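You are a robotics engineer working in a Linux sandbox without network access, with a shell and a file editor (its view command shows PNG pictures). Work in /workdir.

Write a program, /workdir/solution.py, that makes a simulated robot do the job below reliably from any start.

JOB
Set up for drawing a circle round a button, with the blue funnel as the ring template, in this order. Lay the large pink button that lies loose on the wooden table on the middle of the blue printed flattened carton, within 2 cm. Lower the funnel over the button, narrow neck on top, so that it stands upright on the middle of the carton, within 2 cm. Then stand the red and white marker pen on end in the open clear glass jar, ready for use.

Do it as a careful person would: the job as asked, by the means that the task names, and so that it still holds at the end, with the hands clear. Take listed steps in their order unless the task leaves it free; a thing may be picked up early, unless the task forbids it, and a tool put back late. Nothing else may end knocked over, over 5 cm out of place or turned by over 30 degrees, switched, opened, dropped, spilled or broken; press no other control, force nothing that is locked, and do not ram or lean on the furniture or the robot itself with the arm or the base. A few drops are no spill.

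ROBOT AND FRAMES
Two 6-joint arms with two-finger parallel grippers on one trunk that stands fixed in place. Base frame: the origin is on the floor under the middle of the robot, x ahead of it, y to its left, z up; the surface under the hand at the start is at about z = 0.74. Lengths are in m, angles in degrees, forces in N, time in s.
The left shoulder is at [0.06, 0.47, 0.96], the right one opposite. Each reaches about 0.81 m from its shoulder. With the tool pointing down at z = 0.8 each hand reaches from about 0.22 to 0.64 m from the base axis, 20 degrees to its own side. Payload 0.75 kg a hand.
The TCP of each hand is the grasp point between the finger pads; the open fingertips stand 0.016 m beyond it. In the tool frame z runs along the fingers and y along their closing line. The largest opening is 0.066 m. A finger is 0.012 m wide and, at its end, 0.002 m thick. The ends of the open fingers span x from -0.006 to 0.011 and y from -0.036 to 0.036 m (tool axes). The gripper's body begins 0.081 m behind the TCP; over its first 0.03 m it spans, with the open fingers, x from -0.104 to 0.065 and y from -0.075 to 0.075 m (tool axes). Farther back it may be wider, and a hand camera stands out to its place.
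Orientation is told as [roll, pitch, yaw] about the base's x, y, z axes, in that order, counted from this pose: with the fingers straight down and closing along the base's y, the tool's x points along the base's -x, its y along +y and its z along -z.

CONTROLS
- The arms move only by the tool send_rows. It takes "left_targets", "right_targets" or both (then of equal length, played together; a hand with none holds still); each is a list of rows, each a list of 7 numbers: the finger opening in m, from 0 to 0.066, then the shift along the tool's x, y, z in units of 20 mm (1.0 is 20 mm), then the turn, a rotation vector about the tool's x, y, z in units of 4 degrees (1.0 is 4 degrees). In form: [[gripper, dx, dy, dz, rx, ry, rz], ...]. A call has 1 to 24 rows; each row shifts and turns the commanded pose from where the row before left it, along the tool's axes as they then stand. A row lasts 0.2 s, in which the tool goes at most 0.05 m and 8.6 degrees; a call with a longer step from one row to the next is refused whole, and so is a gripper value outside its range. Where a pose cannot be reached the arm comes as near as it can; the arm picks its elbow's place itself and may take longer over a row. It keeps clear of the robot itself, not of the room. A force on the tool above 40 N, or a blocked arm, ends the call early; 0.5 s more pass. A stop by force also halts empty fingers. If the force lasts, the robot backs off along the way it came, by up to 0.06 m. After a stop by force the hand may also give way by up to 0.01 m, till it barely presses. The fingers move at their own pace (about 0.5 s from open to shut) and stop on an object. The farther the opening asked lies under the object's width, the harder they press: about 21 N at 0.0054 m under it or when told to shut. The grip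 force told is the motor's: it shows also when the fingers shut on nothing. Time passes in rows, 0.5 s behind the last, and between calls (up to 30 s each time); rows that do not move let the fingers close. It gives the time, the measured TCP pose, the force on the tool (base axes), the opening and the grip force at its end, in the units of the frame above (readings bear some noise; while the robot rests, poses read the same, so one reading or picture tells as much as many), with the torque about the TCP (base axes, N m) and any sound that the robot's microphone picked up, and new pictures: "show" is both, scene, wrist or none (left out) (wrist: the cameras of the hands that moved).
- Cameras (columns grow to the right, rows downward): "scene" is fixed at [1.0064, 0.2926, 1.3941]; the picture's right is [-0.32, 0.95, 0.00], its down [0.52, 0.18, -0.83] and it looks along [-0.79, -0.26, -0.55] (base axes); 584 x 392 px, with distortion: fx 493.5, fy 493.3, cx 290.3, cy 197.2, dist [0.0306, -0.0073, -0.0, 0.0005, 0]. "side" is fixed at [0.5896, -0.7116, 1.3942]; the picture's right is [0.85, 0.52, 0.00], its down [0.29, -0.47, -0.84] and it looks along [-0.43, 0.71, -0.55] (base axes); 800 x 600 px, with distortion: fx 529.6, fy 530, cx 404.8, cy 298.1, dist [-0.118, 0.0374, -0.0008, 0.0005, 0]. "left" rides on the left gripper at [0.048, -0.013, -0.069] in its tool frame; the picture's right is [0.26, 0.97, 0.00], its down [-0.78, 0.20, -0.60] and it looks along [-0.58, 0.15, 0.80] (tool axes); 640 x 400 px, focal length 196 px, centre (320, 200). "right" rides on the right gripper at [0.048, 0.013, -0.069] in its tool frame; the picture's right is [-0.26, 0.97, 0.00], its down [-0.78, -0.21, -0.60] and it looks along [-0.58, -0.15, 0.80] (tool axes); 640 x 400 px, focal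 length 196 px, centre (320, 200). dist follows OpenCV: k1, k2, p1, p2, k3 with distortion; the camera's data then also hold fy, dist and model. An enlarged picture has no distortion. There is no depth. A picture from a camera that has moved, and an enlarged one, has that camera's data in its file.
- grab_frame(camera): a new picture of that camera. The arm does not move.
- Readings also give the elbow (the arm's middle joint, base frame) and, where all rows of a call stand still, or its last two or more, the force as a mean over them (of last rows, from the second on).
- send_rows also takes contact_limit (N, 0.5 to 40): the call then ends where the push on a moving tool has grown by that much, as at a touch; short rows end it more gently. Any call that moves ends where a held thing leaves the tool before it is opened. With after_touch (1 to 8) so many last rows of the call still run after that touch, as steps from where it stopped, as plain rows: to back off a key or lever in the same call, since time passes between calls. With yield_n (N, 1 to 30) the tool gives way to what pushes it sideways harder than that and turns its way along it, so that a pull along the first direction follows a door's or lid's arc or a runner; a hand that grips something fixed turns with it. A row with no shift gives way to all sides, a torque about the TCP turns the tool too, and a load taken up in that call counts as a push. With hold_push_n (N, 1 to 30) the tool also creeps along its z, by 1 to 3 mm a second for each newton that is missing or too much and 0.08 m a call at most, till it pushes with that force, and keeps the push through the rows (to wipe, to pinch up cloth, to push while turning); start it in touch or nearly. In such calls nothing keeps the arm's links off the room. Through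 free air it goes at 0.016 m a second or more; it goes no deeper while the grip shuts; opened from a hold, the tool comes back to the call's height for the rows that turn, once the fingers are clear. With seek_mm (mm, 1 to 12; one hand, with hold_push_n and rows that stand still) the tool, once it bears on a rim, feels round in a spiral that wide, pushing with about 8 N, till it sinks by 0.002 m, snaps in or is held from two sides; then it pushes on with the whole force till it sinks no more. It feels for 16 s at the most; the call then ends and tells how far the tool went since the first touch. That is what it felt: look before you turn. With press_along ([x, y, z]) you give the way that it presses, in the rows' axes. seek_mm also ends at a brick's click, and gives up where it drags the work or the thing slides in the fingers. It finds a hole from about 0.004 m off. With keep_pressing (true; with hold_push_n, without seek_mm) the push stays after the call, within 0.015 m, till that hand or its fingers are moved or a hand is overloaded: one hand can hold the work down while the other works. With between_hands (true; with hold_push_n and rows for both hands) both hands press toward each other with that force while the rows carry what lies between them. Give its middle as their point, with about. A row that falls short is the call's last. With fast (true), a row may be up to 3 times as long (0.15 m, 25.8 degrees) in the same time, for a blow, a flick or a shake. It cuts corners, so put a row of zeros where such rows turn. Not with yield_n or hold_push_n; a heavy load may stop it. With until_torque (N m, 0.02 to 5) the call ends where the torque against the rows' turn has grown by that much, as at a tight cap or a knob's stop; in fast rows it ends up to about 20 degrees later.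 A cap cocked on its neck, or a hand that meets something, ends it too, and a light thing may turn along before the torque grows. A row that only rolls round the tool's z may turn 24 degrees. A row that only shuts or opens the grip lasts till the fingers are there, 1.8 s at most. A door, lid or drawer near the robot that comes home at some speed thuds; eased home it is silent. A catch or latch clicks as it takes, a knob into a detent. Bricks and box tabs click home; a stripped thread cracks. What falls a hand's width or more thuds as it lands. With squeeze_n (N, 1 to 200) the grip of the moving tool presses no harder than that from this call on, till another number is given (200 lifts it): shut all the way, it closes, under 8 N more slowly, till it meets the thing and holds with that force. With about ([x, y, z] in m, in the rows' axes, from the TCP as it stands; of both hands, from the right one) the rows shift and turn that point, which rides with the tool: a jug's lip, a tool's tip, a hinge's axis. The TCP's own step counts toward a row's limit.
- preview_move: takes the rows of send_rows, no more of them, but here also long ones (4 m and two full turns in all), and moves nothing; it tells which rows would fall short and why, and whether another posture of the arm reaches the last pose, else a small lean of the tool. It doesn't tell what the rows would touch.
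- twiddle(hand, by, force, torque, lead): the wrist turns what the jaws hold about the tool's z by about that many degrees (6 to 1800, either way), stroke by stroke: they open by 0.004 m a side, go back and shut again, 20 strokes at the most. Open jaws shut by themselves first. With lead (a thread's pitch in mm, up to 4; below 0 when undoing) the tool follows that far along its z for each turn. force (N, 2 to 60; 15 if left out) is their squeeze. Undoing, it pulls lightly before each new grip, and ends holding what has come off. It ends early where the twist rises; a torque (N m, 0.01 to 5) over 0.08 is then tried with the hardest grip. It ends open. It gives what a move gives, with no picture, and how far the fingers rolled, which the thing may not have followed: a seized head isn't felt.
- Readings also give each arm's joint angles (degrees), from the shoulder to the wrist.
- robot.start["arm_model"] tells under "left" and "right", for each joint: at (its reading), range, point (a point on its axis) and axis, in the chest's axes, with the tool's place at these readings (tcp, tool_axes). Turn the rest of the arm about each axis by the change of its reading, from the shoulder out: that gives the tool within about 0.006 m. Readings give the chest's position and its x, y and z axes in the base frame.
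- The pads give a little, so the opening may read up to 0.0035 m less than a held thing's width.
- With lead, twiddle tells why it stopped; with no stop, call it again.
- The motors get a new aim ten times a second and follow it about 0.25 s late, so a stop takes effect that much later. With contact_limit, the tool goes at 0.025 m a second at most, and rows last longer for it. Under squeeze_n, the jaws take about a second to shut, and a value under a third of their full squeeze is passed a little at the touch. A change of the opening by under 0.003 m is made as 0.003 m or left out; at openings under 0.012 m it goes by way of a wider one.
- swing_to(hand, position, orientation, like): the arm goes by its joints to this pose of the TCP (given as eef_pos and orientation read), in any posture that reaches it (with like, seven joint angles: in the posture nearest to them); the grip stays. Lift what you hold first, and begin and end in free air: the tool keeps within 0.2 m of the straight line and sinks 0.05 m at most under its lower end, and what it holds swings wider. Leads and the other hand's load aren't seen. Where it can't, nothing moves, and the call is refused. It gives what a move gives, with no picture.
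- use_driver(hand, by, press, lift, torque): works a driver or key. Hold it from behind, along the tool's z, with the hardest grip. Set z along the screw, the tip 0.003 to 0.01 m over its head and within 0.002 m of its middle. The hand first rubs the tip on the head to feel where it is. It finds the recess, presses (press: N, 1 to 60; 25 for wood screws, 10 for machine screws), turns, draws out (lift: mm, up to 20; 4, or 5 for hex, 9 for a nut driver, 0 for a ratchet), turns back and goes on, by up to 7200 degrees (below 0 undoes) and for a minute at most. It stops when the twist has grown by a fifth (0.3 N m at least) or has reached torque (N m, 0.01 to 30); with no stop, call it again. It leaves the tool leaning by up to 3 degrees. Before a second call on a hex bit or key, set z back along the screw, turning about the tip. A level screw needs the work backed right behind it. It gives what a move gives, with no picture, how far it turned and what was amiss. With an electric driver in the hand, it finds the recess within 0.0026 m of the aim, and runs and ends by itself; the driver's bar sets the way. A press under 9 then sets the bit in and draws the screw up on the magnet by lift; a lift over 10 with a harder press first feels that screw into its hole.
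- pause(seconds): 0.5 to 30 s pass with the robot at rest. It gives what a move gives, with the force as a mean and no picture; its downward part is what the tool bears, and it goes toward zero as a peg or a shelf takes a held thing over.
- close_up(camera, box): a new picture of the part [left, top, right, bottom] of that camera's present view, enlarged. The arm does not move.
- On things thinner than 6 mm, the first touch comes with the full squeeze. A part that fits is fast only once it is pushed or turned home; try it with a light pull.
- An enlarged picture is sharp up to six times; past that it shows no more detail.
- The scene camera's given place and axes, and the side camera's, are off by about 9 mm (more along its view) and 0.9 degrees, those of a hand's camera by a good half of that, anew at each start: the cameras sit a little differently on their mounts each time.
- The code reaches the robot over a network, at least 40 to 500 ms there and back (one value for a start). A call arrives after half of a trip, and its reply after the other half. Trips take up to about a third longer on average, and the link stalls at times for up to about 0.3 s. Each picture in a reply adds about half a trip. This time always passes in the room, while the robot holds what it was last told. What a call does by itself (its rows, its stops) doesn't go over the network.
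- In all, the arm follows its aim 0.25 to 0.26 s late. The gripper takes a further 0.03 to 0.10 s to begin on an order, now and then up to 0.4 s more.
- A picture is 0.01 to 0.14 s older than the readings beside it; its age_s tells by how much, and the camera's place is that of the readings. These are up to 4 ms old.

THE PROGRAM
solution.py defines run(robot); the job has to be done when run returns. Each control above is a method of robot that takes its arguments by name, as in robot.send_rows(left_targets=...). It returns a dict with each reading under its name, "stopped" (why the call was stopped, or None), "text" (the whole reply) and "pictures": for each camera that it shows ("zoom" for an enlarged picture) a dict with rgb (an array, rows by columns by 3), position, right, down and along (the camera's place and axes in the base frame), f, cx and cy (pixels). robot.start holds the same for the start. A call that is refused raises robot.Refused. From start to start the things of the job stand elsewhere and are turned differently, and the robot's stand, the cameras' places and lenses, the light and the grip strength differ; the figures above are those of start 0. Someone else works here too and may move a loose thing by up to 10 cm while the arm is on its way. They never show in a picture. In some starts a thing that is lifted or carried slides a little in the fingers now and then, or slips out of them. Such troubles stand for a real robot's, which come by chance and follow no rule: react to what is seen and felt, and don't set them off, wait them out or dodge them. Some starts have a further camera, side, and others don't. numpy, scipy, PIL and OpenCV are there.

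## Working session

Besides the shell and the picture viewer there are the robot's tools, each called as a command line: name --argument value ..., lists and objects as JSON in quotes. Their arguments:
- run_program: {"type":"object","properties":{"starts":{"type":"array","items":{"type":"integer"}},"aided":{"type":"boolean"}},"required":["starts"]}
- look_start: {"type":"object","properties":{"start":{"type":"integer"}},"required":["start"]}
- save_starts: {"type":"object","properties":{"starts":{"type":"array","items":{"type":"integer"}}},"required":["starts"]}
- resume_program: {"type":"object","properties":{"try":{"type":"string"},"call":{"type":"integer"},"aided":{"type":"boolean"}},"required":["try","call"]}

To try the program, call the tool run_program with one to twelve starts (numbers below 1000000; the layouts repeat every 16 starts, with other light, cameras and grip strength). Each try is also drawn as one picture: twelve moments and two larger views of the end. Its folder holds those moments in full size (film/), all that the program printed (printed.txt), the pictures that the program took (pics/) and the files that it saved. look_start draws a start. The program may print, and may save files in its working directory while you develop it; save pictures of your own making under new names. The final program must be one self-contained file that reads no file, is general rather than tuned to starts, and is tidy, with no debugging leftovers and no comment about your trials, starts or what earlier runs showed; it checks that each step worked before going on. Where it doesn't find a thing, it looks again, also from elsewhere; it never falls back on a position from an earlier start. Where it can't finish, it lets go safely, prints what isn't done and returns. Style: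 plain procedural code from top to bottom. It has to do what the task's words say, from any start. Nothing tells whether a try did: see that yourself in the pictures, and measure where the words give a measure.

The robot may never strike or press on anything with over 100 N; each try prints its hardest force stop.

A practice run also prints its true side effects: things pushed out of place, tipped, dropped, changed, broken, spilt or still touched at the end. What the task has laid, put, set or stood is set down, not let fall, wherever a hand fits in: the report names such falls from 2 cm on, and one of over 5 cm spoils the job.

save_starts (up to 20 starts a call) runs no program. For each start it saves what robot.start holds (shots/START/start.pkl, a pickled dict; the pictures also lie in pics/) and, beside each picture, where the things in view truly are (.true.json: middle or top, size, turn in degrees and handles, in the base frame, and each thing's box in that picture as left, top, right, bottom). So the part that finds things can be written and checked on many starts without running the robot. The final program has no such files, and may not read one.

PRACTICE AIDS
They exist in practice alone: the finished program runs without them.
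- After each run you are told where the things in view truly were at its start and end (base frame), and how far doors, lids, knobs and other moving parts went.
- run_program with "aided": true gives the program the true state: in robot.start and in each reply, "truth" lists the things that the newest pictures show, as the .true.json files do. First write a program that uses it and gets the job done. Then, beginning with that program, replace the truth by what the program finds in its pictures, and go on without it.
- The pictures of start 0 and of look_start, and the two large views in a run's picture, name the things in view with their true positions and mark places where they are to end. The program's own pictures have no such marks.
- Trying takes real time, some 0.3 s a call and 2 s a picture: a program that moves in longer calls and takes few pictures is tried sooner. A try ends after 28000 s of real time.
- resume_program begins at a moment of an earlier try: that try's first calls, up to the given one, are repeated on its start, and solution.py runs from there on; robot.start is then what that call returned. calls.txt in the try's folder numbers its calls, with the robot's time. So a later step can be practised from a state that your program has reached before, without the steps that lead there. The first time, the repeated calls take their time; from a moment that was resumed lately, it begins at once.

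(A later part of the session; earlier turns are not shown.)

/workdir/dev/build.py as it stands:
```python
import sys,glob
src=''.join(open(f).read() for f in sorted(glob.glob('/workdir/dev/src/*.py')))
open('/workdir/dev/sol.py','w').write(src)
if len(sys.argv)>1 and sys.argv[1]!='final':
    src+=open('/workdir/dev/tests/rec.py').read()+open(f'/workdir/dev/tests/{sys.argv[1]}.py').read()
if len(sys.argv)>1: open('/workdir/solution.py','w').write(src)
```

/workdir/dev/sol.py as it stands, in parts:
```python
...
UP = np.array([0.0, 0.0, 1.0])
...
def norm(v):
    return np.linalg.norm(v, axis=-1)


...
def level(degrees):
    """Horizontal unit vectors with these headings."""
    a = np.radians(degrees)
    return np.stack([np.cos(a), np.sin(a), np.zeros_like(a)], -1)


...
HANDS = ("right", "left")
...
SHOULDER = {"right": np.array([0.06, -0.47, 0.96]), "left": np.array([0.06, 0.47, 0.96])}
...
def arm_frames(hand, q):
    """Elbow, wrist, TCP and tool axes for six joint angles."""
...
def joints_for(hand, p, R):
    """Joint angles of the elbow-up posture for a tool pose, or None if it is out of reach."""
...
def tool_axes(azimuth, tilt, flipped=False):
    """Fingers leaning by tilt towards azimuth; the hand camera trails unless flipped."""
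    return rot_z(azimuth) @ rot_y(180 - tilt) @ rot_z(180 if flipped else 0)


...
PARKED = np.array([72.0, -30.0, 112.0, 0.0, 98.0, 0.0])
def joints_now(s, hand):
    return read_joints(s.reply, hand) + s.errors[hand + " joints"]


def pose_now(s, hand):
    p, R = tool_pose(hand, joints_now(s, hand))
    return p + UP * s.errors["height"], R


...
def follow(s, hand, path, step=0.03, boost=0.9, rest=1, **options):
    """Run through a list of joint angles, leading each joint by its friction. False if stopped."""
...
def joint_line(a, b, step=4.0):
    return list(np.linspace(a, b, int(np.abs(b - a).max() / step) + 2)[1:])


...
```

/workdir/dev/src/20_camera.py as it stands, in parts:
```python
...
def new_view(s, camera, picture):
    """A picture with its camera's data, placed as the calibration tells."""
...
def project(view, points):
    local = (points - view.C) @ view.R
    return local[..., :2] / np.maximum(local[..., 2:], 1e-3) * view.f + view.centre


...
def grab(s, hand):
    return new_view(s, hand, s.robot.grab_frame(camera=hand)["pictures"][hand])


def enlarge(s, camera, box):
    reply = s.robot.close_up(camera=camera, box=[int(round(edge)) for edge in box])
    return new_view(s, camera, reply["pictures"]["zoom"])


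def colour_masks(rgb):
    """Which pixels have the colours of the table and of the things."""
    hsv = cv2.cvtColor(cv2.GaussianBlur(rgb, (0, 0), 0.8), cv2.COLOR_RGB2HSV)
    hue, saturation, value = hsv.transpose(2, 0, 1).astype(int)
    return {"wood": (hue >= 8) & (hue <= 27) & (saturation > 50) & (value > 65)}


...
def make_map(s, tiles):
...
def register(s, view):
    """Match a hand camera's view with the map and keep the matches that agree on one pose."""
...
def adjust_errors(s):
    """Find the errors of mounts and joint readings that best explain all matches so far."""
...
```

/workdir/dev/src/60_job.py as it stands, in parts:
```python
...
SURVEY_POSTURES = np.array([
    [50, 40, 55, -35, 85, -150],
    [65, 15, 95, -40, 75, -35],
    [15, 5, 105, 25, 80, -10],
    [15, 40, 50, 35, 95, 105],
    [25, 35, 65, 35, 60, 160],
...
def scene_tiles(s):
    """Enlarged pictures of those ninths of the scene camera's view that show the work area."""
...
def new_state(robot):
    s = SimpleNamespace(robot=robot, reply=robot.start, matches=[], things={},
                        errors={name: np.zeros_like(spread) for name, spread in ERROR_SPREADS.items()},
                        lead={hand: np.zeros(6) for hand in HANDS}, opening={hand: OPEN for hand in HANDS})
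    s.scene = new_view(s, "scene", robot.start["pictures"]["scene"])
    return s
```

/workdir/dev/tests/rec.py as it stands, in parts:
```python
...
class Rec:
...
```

View /workdir/dev/t.png

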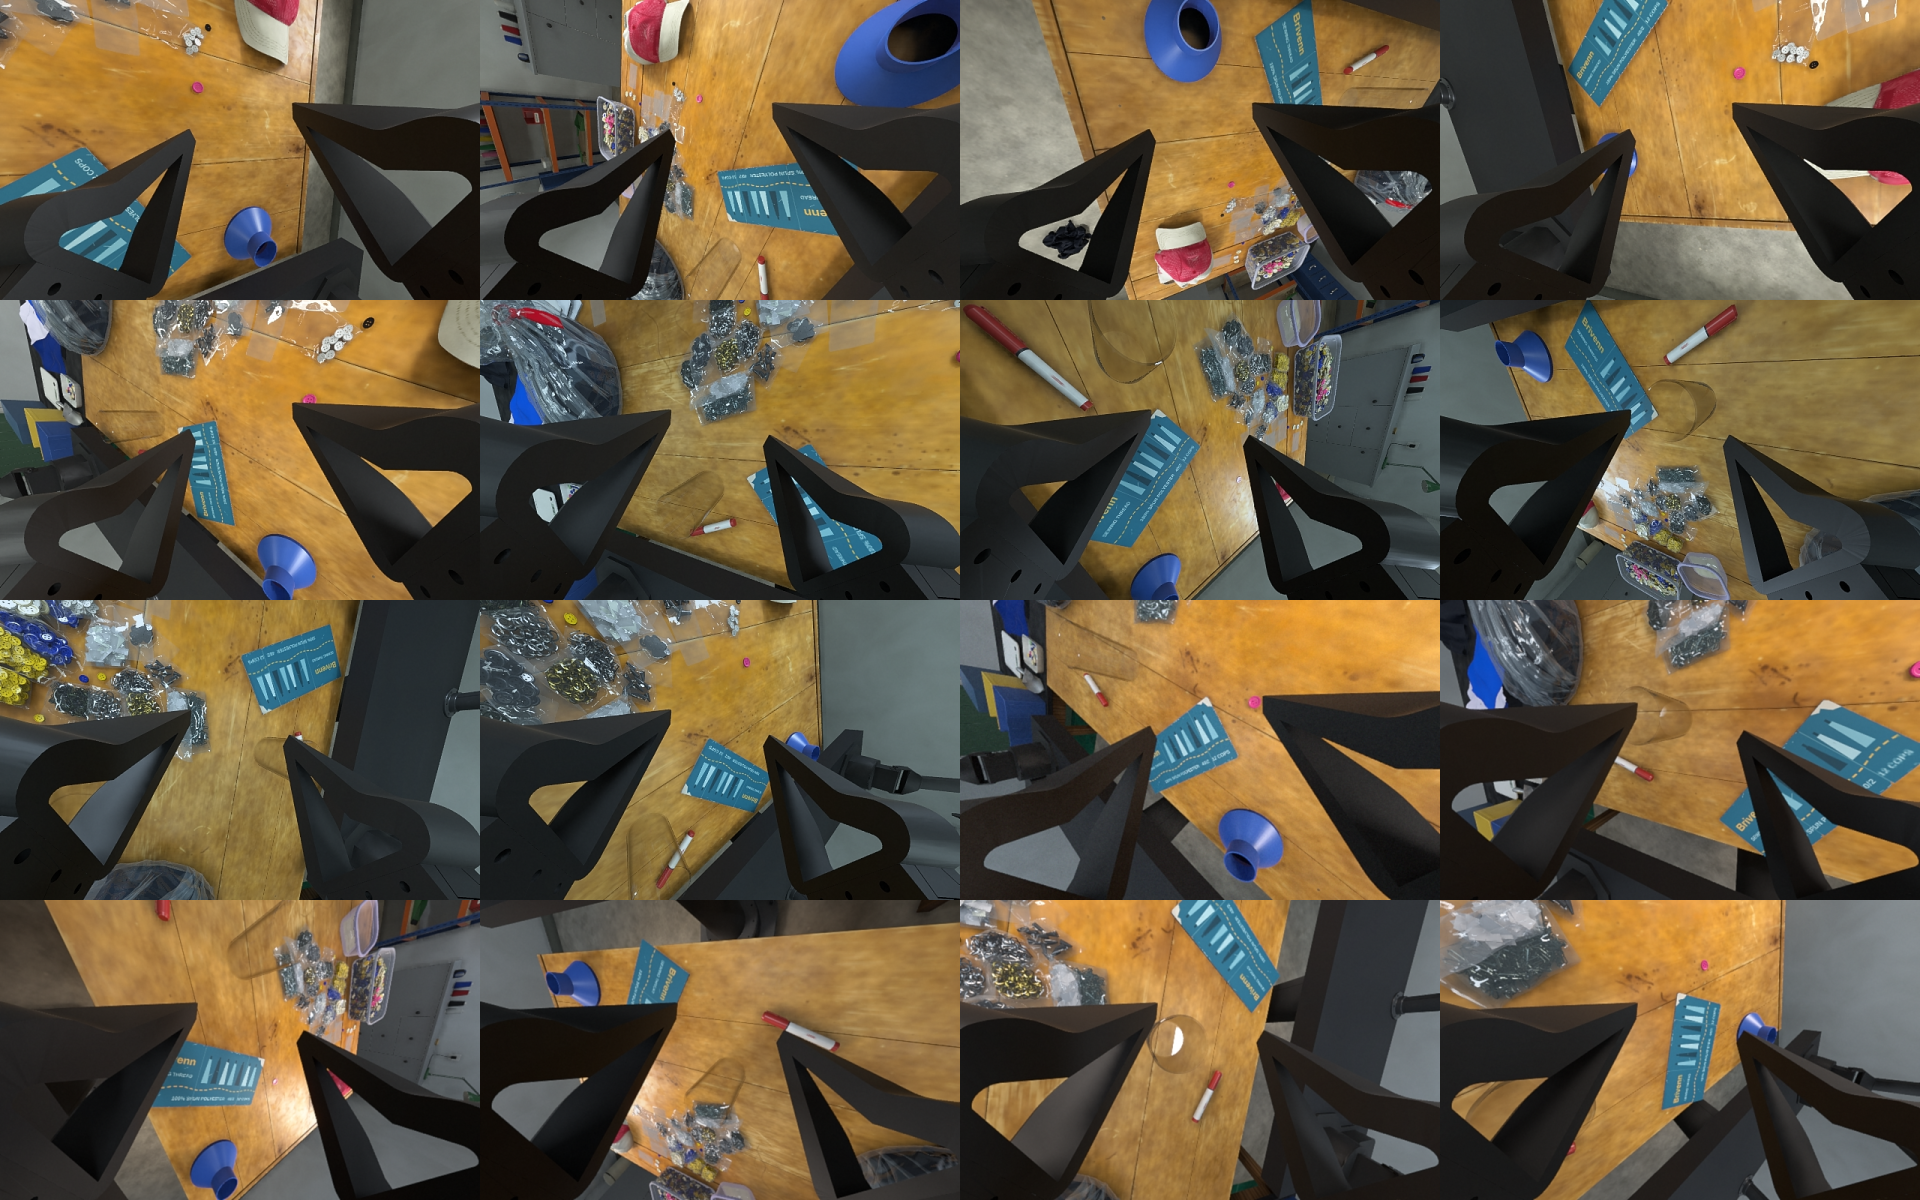

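```bash
cd /workdir/dev
python3 -c "
from sol import *
np.set_printoptions(suppress=True,precision=2)
for r,z,t,az in ((0.24,1.12,35,55),(0.24,1.15,35,55),(0.27,1.13,35,58)):
    q=joints_for('right',SHOULDER['right']*[1,1,0]+level(az)*r+UP*z,tool_axes(az,t)); print(q,arm_frames('right',q)[:3])
"
sed -i 's/^PARKED = .*/PARKED = np.array([56.0, -55.0, 135.0, 0.0, 65.0, 0.0])/' src/40_motion.py
cat >> src/20_camera.py <<'E'
E
python3 - <<'E'
s=open('/workdir/dev/src/20_camera.py').read()
s=s.replace('''def colour_masks(rgb):''','''def look_at(s, camera, point, radius):
    """An enlarged picture of a ball round a point, or None if the camera faces elsewhere."""
    view = new_view(s, camera, s.robot.start["pictures"][camera])
    if camera in HANDS:
        p, R = pose_now(s, camera)
        view.C, view.R = p + R @ s.mounts[camera][0], R @ s.mounts[camera][1]
    size = np.array(view.rgb.shape[1::-1])
    depth, middle = (point - view.C) @ view.R[:, 2], project(view, point)
    if depth < 0.02 or np.any(middle < 0) or np.any(middle > size):
        return None
    half = np.clip(view.f * radius * norm(point - view.C) / depth ** 2 / size[1], 1 / 12, 1 / 2) * size
    middle = np.clip(middle, half, size - half)
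    return enlarge(s, camera, [*(middle - half), *(middle + half)])


def colour_masks(rgb):''')
open('/workdir/dev/src/20_camera.py','w').write(s)
s=open('/workdir/dev/src/60_job.py').read()
s=s.replace('''    return s
''','''    s.mounts = {}
    for hand in HANDS:
        view, (p, R) = new_view(s, hand, robot.start["pictures"][hand]), pose_now(s, hand)
        s.mounts[hand] = R.T @ (view.C - p), R.T @ view.R
    return s
''')
open('/workdir/dev/src/60_job.py','w').write(s)
E
cat > tests/t2.py <<'E'
def run(robot):
    robot=Rec(robot); extra={}
    try:
        s=new_state(robot)
        for h in HANDS: follow(s,h,joint_line(joints_now(s,h),PARKED))
        tiles=scene_tiles(s); make_map(s,tiles); views=[]
        for h in HANDS:
            for q in SURVEY_POSTURES:
                follow(s,h,joint_line(joints_now(s,h),q),rest=2); v=grab(s,h); views.append(v); ok=register(s,v)
                if not ok: print('no match',h,q)
            follow(s,h,joint_line(joints_now(s,h),PARKED),rest=2)
        print('misfit %.4f'%adjust_errors(s),len(tiles))
        parked=[grab(s,h) for h in HANDS]
        truth={}
        for t in robot.start['truth']: truth.setdefault(t['name'],t)
        zooms={}
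        for n in ('glass storage jar','marker pen','large button'):
            zooms[n]=[look_at(s,c,np.array(truth[n]['centre']),0.13) for c in ('scene',)+(HANDS if 'jar' in n else ('right',) if 'pen' in n else ('left',))]
        now={}
        for l in robot.log:
            for t in l[2].get('truth',[]):
                if t['name'] in truth and t['centre'][1]<0.7 and t['centre'][0]<0.85: now[t['name']]=t
        extra=dict(tiles=tiles,views=views,errors=s.errors,scene=s.scene,parked=parked,zooms=zooms,truth=truth,now=now)
    finally:
        pickle.dump(extra,open('log.pkl','wb'))
E
python3 build.py t2
```

```text
[ 55.   -44.38 121.43   0.    67.94  -0.  ] (array([-0.04, -0.61,  1.22]), array([ 0.13, -0.37,  1.28]), array([ 0.2 , -0.27,  1.12]))
[ 55.   -42.81 114.81   0.    73.    -0.  ] (array([-0.03, -0.6 ,  1.22]), array([ 0.13, -0.37,  1.31]), array([ 0.2 , -0.27,  1.15]))
[ 58.   -38.19 116.52   0.    66.67  -0.  ] (array([-0.01, -0.59,  1.23]), array([ 0.14, -0.34,  1.29]), array([ 0.2 , -0.24,  1.13]))
```

```bash
cd /workdir; ls -R dev | head -60; wc -l dev/src/*
```

```text
dev:
__pycache__
ba0.pkl
ba13.pkl
ba4.pkl
build.py
cam.py
e1.py
e10.py
e11.py
e12.py
e2.py
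e3.py
e4.py
e5.py
e6.py
e7.py
e8.py
e9.py
kin.py
list.py
m1.png
m2.png
m3.png
mont.py
reg.py
reg0.pkl
reg13.pkl
reg4.pkl
sol.py
src
t.png
tests
tile.py

dev/__pycache__:
cam.cpython-313.pyc
kin.cpython-313.pyc

dev/src:
10_base.py
20_camera.py
40_motion.py
60_job.py

dev/tests:
rec.py
t1.py
t2.py
  107 dev/src/10_base.py
  219 dev/src/20_camera.py
   68 dev/src/40_motion.py
   35 dev/src/60_job.py
  429 total
```

```bash
cd /workdir; cat dev/src/10_base.py dev/src/20_camera.py
```

```text
"""Lay the button on the carton, lower the funnel over it and stand the pen in the jar.

The wood grain of the table serves as a calibration target: matching it between the
scene camera and the hand cameras gives the errors of the cameras and of the joint
readings. Things are then found by fitting their known shapes to fresh pictures.
Lengths are in metres and angles in degrees.
"""
from types import SimpleNamespace

import cv2
import numpy as np
from scipy.spatial.transform import Rotation

TABLE = 0.74
UP = np.array([0.0, 0.0, 1.0])
WORK_AREA = (0.15, 0.78, -0.52, 0.60)  # x from, x to, y from, y to

# ---------------------------------------------------------------- geometry


def rot_y(degrees):
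    c, s = np.cos(np.radians(degrees)), np.sin(np.radians(degrees))
    return np.array([[c, 0, s], [0, 1, 0], [-s, 0, c]])


def rot_z(degrees):
    c, s = np.cos(np.radians(degrees)), np.sin(np.radians(degrees))
    return np.array([[c, -s, 0], [s, c, 0], [0, 0, 1]])


def rot_vec(degrees):
    return cv2.Rodrigues(np.radians(np.asarray(degrees, float)))[0]


def turn_of(R):
    return Rotation.from_matrix(R).as_rotvec(degrees=True)


def norm(v):
    return np.linalg.norm(v, axis=-1)


def unit(v):
    return v / np.maximum(norm(v), 1e-9)[..., None]


def heading(v):
    return np.degrees(np.arctan2(v[1], v[0]))


def level(degrees):
    """Horizontal unit vectors with these headings."""
    a = np.radians(degrees)
    return np.stack([np.cos(a), np.sin(a), np.zeros_like(a)], -1)


def at_height(point, z):
    return np.array([point[0], point[1], z])


# ---------------------------------------------------------------- arm kinematics

HANDS = ("right", "left")
MIRROR = {"right": 1, "left": -1}
SHOULDER = {"right": np.array([0.06, -0.47, 0.96]), "left": np.array([0.06, 0.47, 0.96])}
UPPER_ARM = np.array([0.06, 0.0, 0.3])
FOREARM = 0.3
WRIST_TO_TCP = 0.1997
JOINT_MIN = np.array([-100, -80, 24, -160, 16, -168])
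JOINT_MAX = np.array([100, 68, 160, 160, 120, 168])


def arm_frames(hand, q):
    """Elbow, wrist, TCP and tool axes for six joint angles."""
    m = MIRROR[hand]
    base = rot_z(m * q[0])
    elbow = SHOULDER[hand] + base @ rot_y(q[1]) @ UPPER_ARM
    forearm = base @ rot_y(q[1] + q[2])
    wrist = elbow + FOREARM * forearm[:, 2]
    R = forearm @ rot_z(m * q[3]) @ rot_y(q[4]) @ rot_z(m * q[5])
    return elbow, wrist, wrist + WRIST_TO_TCP * R[:, 2], R


def tool_pose(hand, q):
    return arm_frames(hand, q)[2:]


def joints_for(hand, p, R):
    """Joint angles of the elbow-up posture for a tool pose, or None if it is out of reach."""
    m = MIRROR[hand]
    w = p - WRIST_TO_TCP * R[:, 2] - SHOULDER[hand]
    upper, span, out = norm(UPPER_ARM), norm(w), np.hypot(w[0], w[1])
    cosine = (upper ** 2 + span ** 2 - FOREARM ** 2) / (2 * upper * span)
    if abs(cosine) > 1:
        return None
    lean = np.arctan2(out, w[2]) - np.arccos(cosine)
    forearm = np.degrees(np.arctan2(out - upper * np.sin(lean), w[2] - upper * np.cos(lean)))
    shoulder = np.degrees(lean - np.arctan2(UPPER_ARM[0], UPPER_ARM[2]))
    M = (rot_z(heading(w)) @ rot_y(forearm)).T @ R
    q = np.array([m * heading(w), shoulder, forearm - shoulder, m * heading(M[:, 2]),
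                  np.degrees(np.arccos(np.clip(M[2, 2], -1, 1))), m * heading((-M[2, 0], M[2, 1]))])
    return q if np.all(q >= JOINT_MIN) and np.all(q <= JOINT_MAX) else None


def tool_axes(azimuth, tilt, flipped=False):
    """Fingers leaning by tilt towards azimuth; the hand camera trails unless flipped."""
    return rot_z(azimuth) @ rot_y(180 - tilt) @ rot_z(180 if flipped else 0)


# ---------------------------------------------------------------- cameras


def read_joints(reply, hand):
    return np.delete(np.array(reply[hand + "_joint angles"], float), 2)


def new_view(s, camera, picture):
    """A picture with its camera's data, placed as the calibration tells."""
    axes = np.array([picture["right"], picture["down"], picture["along"]], float).T
    view = SimpleNamespace(
        camera=camera, rgb=picture["rgb"], f=picture["f"], centre=np.array([picture["cx"], picture["cy"]]),
        told_C=np.array(picture["position"], float), told_R=Rotation.from_matrix(axes).as_matrix(),
        joints=read_joints(s.reply, camera) if camera in HANDS else None)
    view.C, view.R = camera_pose(s.errors, view)
    return view


def camera_pose(errors, view):
    """True place and axes of a view's camera, given the errors of mounts and readings."""
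    mount = errors[view.camera + " mount"]
    C, R = view.told_C + view.told_R @ mount[3:], view.told_R @ rot_vec(mount[:3])
    if view.camera in HANDS:
        told_p, told_R = tool_pose(view.camera, view.joints)
        true_p, true_R = tool_pose(view.camera, view.joints + errors[view.camera + " joints"])
        change = true_R @ told_R.T
        C, R = true_p + change @ (C - told_p), change @ R
    return C + UP * errors["height"], R


def project(view, points):
    local = (points - view.C) @ view.R
    return local[..., :2] / np.maximum(local[..., 2:], 1e-3) * view.f + view.centre


def camera_rays(view, pixels):
    flat = (np.asarray(pixels, float) - view.centre) / view.f
    return np.concatenate([flat, np.ones_like(flat[..., :1])], -1)


def meet_plane(C, rays, z):
    return C + rays * ((z - C[2]) / np.minimum(rays[..., 2], -1e-6))[..., None]


def sample(image, pixels):
    """Image values at an array of pixel positions; zero outside the picture."""
    flat = np.clip(pixels, -9, 9999).astype(np.float32).reshape(-1, 2)
    count = len(flat)
    flat = np.pad(flat, ((0, -count % 1024), (0, 0))).reshape(-1, 1024, 2)
    values = cv2.remap(image, flat, None, cv2.INTER_LINEAR)
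    return values.reshape(-1, *image.shape[2:])[:count].reshape(*pixels.shape[:-1], *image.shape[2:])


def grid(area, step, z):
    x, y = np.meshgrid(np.arange(area[0], area[1], step), np.arange(area[2], area[3], step), indexing="ij")
    return np.stack([x, y, np.full_like(x, z)], -1)


def blur(image, sigma):
    return cv2.GaussianBlur(image.astype(np.float32), (0, 0), sigma)


def grab(s, hand):
    return new_view(s, hand, s.robot.grab_frame(camera=hand)["pictures"][hand])


def enlarge(s, camera, box):
    reply = s.robot.close_up(camera=camera, box=[int(round(edge)) for edge in box])
    return new_view(s, camera, reply["pictures"]["zoom"])


def look_at(s, camera, point, radius):
    """An enlarged picture of a ball round a point, or None if the camera faces elsewhere."""
    view = new_view(s, camera, s.robot.start["pictures"][camera])
    if camera in HANDS:
        p, R = pose_now(s, camera)
        view.C, view.R = p + R @ s.mounts[camera][0], R @ s.mounts[camera][1]
    size = np.array(view.rgb.shape[1::-1])
    depth, middle = (point - view.C) @ view.R[:, 2], project(view, point)
    if depth < 0.02 or np.any(middle < 0) or np.any(middle > size):
        return None
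    half = np.clip(view.f * radius * norm(point - view.C) / depth ** 2 / size[1], 1 / 12, 1 / 2) * size
    middle = np.clip(middle, half, size - half)
    return enlarge(s, camera, [*(middle - half), *(middle + half)])


def colour_masks(rgb):
    """Which pixels have the colours of the table and of the things."""
    hsv = cv2.cvtColor(cv2.GaussianBlur(rgb, (0, 0), 0.8), cv2.COLOR_RGB2HSV)
    hue, saturation, value = hsv.transpose(2, 0, 1).astype(int)
    return {"wood": (hue >= 8) & (hue <= 27) & (saturation > 50) & (value > 65)}


# ---------------------------------------------------------------- calibration on the wood grain

MAP_STEP = 0.0015
MAP_POINTS = grid(WORK_AREA, MAP_STEP, TABLE)
ERROR_SPREADS = {
    "height": np.array([0.003]),
    "scene mount": np.array([0.6] * 3 + [0.008] * 3),
    "right mount": np.array([0.4] * 3 + [0.004] * 3),
    "left mount": np.array([0.4] * 3 + [0.004] * 3),
    "right joints": np.array([0.7, 0.5, 0.7, 2.0, 2.5, 2.5]),
    "left joints": np.array([0.7, 0.5, 0.7, 2.0, 2.5, 2.5]),
}


def grain_from_above(view):
    """The fine pattern of the bare wood in a view, laid on the map, and where it is valid."""
    wood = colour_masks(view.rgb)["wood"].astype(np.uint8)
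    kernel = np.ones((5, 5), np.uint8)
    wood = cv2.erode(cv2.morphologyEx(wood, cv2.MORPH_CLOSE, kernel), kernel, borderValue=0)
    tone = np.log(view.rgb[..., :2].astype(np.float32).sum(-1) + 20)
    tone, wood = sample(np.dstack([tone, wood]), project(view, MAP_POINTS)).transpose(2, 0, 1)
    valid = (wood > 0.99).astype(np.float32)
    fine, coarse = (blur(tone * valid, sigma) / (blur(valid, sigma) + 1e-6) for sigma in (1, 5))
    return np.tanh((fine - coarse) / 0.04) * valid, valid


def make_map(s, tiles):
    total = weight = 0
    for tile in tiles:
        grain, valid = grain_from_above(tile)
        inside = cv2.distanceTransform(valid.astype(np.uint8), cv2.DIST_L2, 3)
        total, weight = total + grain * inside, weight + inside
    s.map = SimpleNamespace(grain=total / (weight + 1e-6), valid=weight > 0, C=tiles[0].C, R=tiles[0].R)


def match_grain(s, view, search, stride, half=17):
    """Rays of the view, in its camera's axes, and the map points that show the same wood."""
    grain, valid = grain_from_above(view)
    usable = s.map.valid & (cv2.blur(valid, (2 * half + 1,) * 2) > 0.8)
    usable &= norm(MAP_POINTS - view.C) < 2.2 * (view.C[2] - TABLE)
    padded, grain = np.pad(s.map.grain, half + search), np.pad(grain, half)
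    seen, mapped = [], []
    for i, j in np.argwhere(usable[::stride, ::stride]) * stride:
        size = 2 * half + 1
        fit = cv2.matchTemplate(padded[i:i + size + 2 * search, j:j + size + 2 * search],
                                grain[i:i + size, j:j + size], cv2.TM_CCOEFF_NORMED)
        a, b = np.unravel_index(fit.argmax(), fit.shape)
        if fit[a, b] > 0.4 and 0 < min(a, b) and max(a, b) < 2 * search:
            before, after = fit[[a - 1, a], [b, b - 1]], fit[[a + 1, a], [b, b + 1]]
            shift = np.array([a, b]) - search + (after - before) / (4 * fit[a, b] - 2 * (after + before) + 1e-6)
            seen.append(MAP_POINTS[i, j])
            mapped.append(MAP_POINTS[i, j] + np.append(shift * MAP_STEP, 0))
    return (np.reshape(seen, (-1, 3)) - view.C) @ view.R, np.reshape(mapped, (-1, 3))


def jacobian(misfit, x):
    base = misfit(x)
    return base, np.stack([(misfit(x + 1e-3 * step) - base) / 1e-3 for step in np.eye(len(x))], -1)


def gauss_newton(miss, slope, x, weight):
    """One step towards less miss in weighted points; x counts in units of its own spread."""
    A = (slope * weight[:, None, None]).reshape(-1, len(x))
    return x - np.linalg.solve(A.T @ A + np.eye(len(x)), A.T @ (miss * weight[:, None]).ravel() + x)


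def robust_fit(misfit, x, tolerances):
    for tolerance in tolerances:
        miss, slope = jacobian(misfit, x)
        x = gauss_newton(miss, slope, x, 1 / (1 + (norm(miss) / tolerance) ** 2 / 2) / tolerance)
    return x


def register(s, view):
    """Match a hand camera's view with the map and keep the matches that agree on one pose."""
    random = np.random.default_rng(0)
    trial = SimpleNamespace(**vars(view))
    for search, stride, tolerance in ((38, 16, 0.003), (8, 12, 0.0015), (4, 12, 0.001)):
        rays, points = match_grain(s, trial, search, stride)
        if len(rays) < 15:
            return False

        def pose(x):
            return trial.C + 0.02 * x[3:], rot_vec(3 * x[:3]) @ trial.R

        def misfit(x):
            C, R = pose(x)
            return (meet_plane(C, rays @ R.T, TABLE) - points)[:, :2]

        x = np.zeros(6)
        miss, slope = jacobian(misfit, x)
        picks = [random.choice(len(rays), 3, replace=False) for _ in range(200)]
        guesses = [gauss_newton(miss[k], slope[k], x, np.full(3, 1 / tolerance)) for k in picks]
        x = max(guesses, key=lambda guess: np.sum(norm(miss + slope @ guess) < 2 * tolerance))
        x = robust_fit(misfit, x, [tolerance] * 5)
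        good = np.flatnonzero(norm(misfit(x)) < 2 * tolerance)
        trial.C, trial.R = pose(x)
    if len(good) < max(25, len(rays) / 2):
        return False
    good = random.permutation(good)[:40]
    s.matches.append((view, rays[good], (points[good] - s.map.C) @ s.map.R))
    return True


def adjust_errors(s):
    """Find the errors of mounts and joint readings that best explain all matches so far."""
    spreads = np.concatenate(list(ERROR_SPREADS.values()))
    cuts = np.cumsum([len(spread) for spread in ERROR_SPREADS.values()])[:-1]

    def errors_of(x):
        return dict(zip(ERROR_SPREADS, np.split(x * spreads, cuts)))

    def misfit(x):
        errors = errors_of(x)
        scene_C, scene_R = camera_pose(errors, s.scene)
        parts = []
        for view, rays, scene_rays in s.matches:
            C, R = camera_pose(errors, view)
            parts.append(meet_plane(C, rays @ R.T, TABLE) - meet_plane(scene_C, scene_rays @ scene_R.T, TABLE))
        return np.concatenate(parts)[:, :2]

    x = robust_fit(misfit, np.concatenate(list(s.errors.values())) / spreads, (0.02, 0.005, 0.002, 0.002))
    s.errors = errors_of(x)
    return np.median(norm(misfit(x)))
```

```bash
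cd /workdir; cat dev/src/40_motion.py dev/src/60_job.py dev/tests/t2.py dev/tests/rec.py dev/build.py dev/tile.py
```

```text
# ---------------------------------------------------------------- moving the arms

OPEN = 0.066
PARKED = np.array([56.0, -55.0, 135.0, 0.0, 65.0, 0.0])


def joints_now(s, hand):
    return read_joints(s.reply, hand) + s.errors[hand + " joints"]


def pose_now(s, hand):
    p, R = tool_pose(hand, joints_now(s, hand))
    return p + UP * s.errors["height"], R


def friction_band(hand, q):
    """How far each joint's command leads its reading while the joint falls and while it rises."""
    reach = norm((tool_pose(hand, q)[0] - SHOULDER[hand])[:2])
    return (np.array([-0.15, min(0.4 - 3.6 * reach, -0.3), -0.5, -0.25, -0.35, -0.15]),
            np.array([0.15, 0.85 - 0.9 * reach, 0.3, 0.25, 0.35, 0.15]))


def follow(s, hand, path, step=0.03, boost=0.9, rest=1, **options):
    """Run through a list of joint angles, leading each joint by its friction. False if stopped."""
    q, lead = joints_now(s, hand), s.lead[hand]
    start, offset = q, s.errors[hand + " joints"]
    aim, rows, travel = tool_pose(hand, q - offset + lead), [], np.zeros(6)
    for goal in path:
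        change = goal - q
        low, high = friction_band(hand, goal)
        needed = np.where(change > 0, high, low)
        lead = lead + (needed - lead) * boost * np.clip(np.abs(change) / 0.08 - 0.5, 0, 1)
        travel = np.where(travel * change > 0, travel + change, change)
        q, command = goal, goal - offset + lead
        p, R = tool_pose(hand, command)
        shift, turn = p - aim[0], turn_of(aim[1].T @ R)
        count = int(max(norm(shift) / step, norm(turn) / min(8, 250 * step))) + 1
        for k in range(count):
            axes = aim[1] @ rot_vec(turn * k / count)
            rows.append([s.opening[hand], *(axes.T @ shift / count / 0.02), *(turn / count / 4)])
        aim = p, R
    rows += [[s.opening[hand], 0, 0, 0, 0, 0, 0]] * rest
    for first in range(0, len(rows), 24):
        batch = np.round(rows[first:first + 24], 5).tolist()
        s.reply = s.robot.send_rows(**{hand + "_targets": batch}, **options)
        if s.reply["stopped"]:
            s.lead[hand] = np.zeros(6)
            return False
    low, high = friction_band(hand, q)
    lead = np.clip(command - read_joints(s.reply, hand), low, high)
    s.lead[hand] = np.where(np.abs(travel) > 3, np.where(travel > 0, high, low), lead)
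    return True


def settle(s, hand, p, R, tolerance=0.001):
    """Correct what friction has left of the way to a pose. Tells the distance that remains."""
    goal = joints_for(hand, p - UP * s.errors["height"], R)
    for attempt in range(8):
        p_now, R_now = pose_now(s, hand)
        miss = max(norm(p - p_now), 0.0012 * norm(turn_of(R_now.T @ R)))
        if miss < tolerance or attempt == 7 or not follow(s, hand, [goal], boost=0.6, rest=0):
            return miss


def joint_line(a, b, step=4.0):
    return list(np.linspace(a, b, int(np.abs(b - a).max() / step) + 2)[1:])


# ---------------------------------------------------------------- survey

SURVEY_POSTURES = np.array([
    [50, 40, 55, -35, 85, -150],
    [65, 15, 95, -40, 75, -35],
    [15, 5, 105, 25, 80, -10],
    [15, 40, 50, 35, 95, 105],
    [25, 35, 65, 35, 60, 160],
], float)


def scene_tiles(s):
    """Enlarged pictures of those ninths of the scene camera's view that show the work area."""
    height, width = s.scene.rgb.shape[:2]
    cells = np.floor(project(s.scene, grid(WORK_AREA, 0.02, TABLE)).reshape(-1, 2) / (width / 3, height / 3))
    tiles = []
    for column, row in np.ndindex(3, 3):
        if np.sum(np.all(cells == (column, row), axis=1)) >= 20:
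            box = (np.array([column, row] * 2) + (-0.04, -0.04, 1.04, 1.04)) / 3
            tiles.append(enlarge(s, "scene", np.clip(box, 0, 1) * (width, height, width, height)))
    return tiles


def new_state(robot):
    s = SimpleNamespace(robot=robot, reply=robot.start, matches=[], things={},
                        errors={name: np.zeros_like(spread) for name, spread in ERROR_SPREADS.items()},
                        lead={hand: np.zeros(6) for hand in HANDS}, opening={hand: OPEN for hand in HANDS})
    s.scene = new_view(s, "scene", robot.start["pictures"]["scene"])
    s.mounts = {}
    for hand in HANDS:
        view, (p, R) = new_view(s, hand, robot.start["pictures"][hand]), pose_now(s, hand)
        s.mounts[hand] = R.T @ (view.C - p), R.T @ view.R
    return s
def run(robot):
    robot=Rec(robot); extra={}
    try:
        s=new_state(robot)
        for h in HANDS: follow(s,h,joint_line(joints_now(s,h),PARKED))
        tiles=scene_tiles(s); make_map(s,tiles); views=[]
        for h in HANDS:
            for q in SURVEY_POSTURES:
                follow(s,h,joint_line(joints_now(s,h),q),rest=2); v=grab(s,h); views.append(v); ok=register(s,v)
                if not ok: print('no match',h,q)
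            follow(s,h,joint_line(joints_now(s,h),PARKED),rest=2)
        print('misfit %.4f'%adjust_errors(s),len(tiles))
        parked=[grab(s,h) for h in HANDS]
        truth={}
        for t in robot.start['truth']: truth.setdefault(t['name'],t)
        zooms={}
        for n in ('glass storage jar','marker pen','large button'):
            zooms[n]=[look_at(s,c,np.array(truth[n]['centre']),0.13) for c in ('scene',)+(HANDS if 'jar' in n else ('right',) if 'pen' in n else ('left',))]
        now={}
        for l in robot.log:
            for t in l[2].get('truth',[]):
                if t['name'] in truth and t['centre'][1]<0.7 and t['centre'][0]<0.85: now[t['name']]=t
        extra=dict(tiles=tiles,views=views,errors=s.errors,scene=s.scene,parked=parked,zooms=zooms,truth=truth,now=now)
    finally:
        pickle.dump(extra,open('log.pkl','wb'))


# ======== DEV RECORDER
import pickle, time, traceback
class Rec:
    def __init__(self, robot):
        self.r=robot; self.start=robot.start; self.Refused=robot.Refused; self.log=[('start',{},robot.start)]
    def __getattr__(self, name):
        def call(**kw):
            out=getattr(self.r,name)(**kw); self.log.append((name,kw,{k:v for k,v in out.items() if k!='text'})); return out
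        return call
np.set_printoptions(suppress=True,linewidth=200,precision=4)
import sys,glob
src=''.join(open(f).read() for f in sorted(glob.glob('/workdir/dev/src/*.py')))
open('/workdir/dev/sol.py','w').write(src)
if len(sys.argv)>1 and sys.argv[1]!='final':
    src+=open('/workdir/dev/tests/rec.py').read()+open(f'/workdir/dev/tests/{sys.argv[1]}.py').read()
if len(sys.argv)>1: open('/workdir/solution.py','w').write(src)
import sys, cv2, numpy as np, os
def tile(files,out,cols=3,w=640,h=400):
    ims=[]
    for f in files:
        im=cv2.imread(f) if isinstance(f,str) else f
        s=min(w/im.shape[1],h/im.shape[0]); im=cv2.resize(im,None,fx=s,fy=s,interpolation=cv2.INTER_AREA if s<1 else cv2.INTER_CUBIC)
        c=np.zeros((h,w,3),np.uint8); c[:min(h,im.shape[0]),:min(w,im.shape[1])]=im[:h,:w]
        if isinstance(f,str): cv2.putText(c,os.path.basename(f)[:-4],(5,16),0,0.5,(0,255,0),1)
        ims.append(c)
    while len(ims)%cols: ims.append(np.zeros_like(ims[0]))
    cv2.imwrite(out,np.vstack([np.hstack(ims[i:i+cols]) for i in range(0,len(ims),cols)]))
if __name__=='__main__':
    tile(sys.argv[2:],'/workdir/dev/t.png',int(sys.argv[1]))
```

```bash
cd /workdir; sed -i 's/PARKED = np.array(.*/PARKED = np.array([55.0, -44.0, 121.0, 0.0, 68.0, 0.0])/' dev/src/40_motion.py; python3 dev/build.py t2; ls runs; cat shots/0/pics/*scene*.true.json | head -c 2500
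```

```text
003_start0
004_start0
004_start13
004_start4
005_start0
005_start14
006_start1
006_start15
{"time_s": 0.0, "things": [{"name": "large button", "centre": [0.535, -0.19, 0.742], "size": [0.021, 0.02, 0.004], "yaw": -97.0, "tilt": 0, "foot_top_z": [0.74, 0.744], "box": [115, 309, 127, 319]}, {"name": "blue flattened carton", "centre": [0.429, -0.008, 0.742], "size": [0.279, 0.138, 0.004], "yaw": -172.0, "tilt": 0, "foot_top_z": [0.74, 0.744], "box": [177, 245, 290, 367]}, {"name": "wide funnel", "centre": [0.268, -0.325, 0.777], "size": [0.13, 0.13, 0.075], "yaw": 14.0, "tilt": 0, "foot_top_z": [0.74, 0.815], "box": [109, 182, 170, 234]}, {"name": "marker pen", "centre": [0.27, 0.18, 0.749], "size": [0.135, 0.02, 0.018], "yaw": -74.0, "tilt": 0, "foot_top_z": [0.74, 0.758], "box": [324, 257, 393, 269]}, {"name": "glass storage jar", "centre": [0.367, 0.356, 0.806], "size": [0.08, 0.08, 0.131], "yaw": 85.0, "tilt": 0, "foot_top_z": [0.74, 0.871], "box": [422, 251, 485, 341]}]}
```

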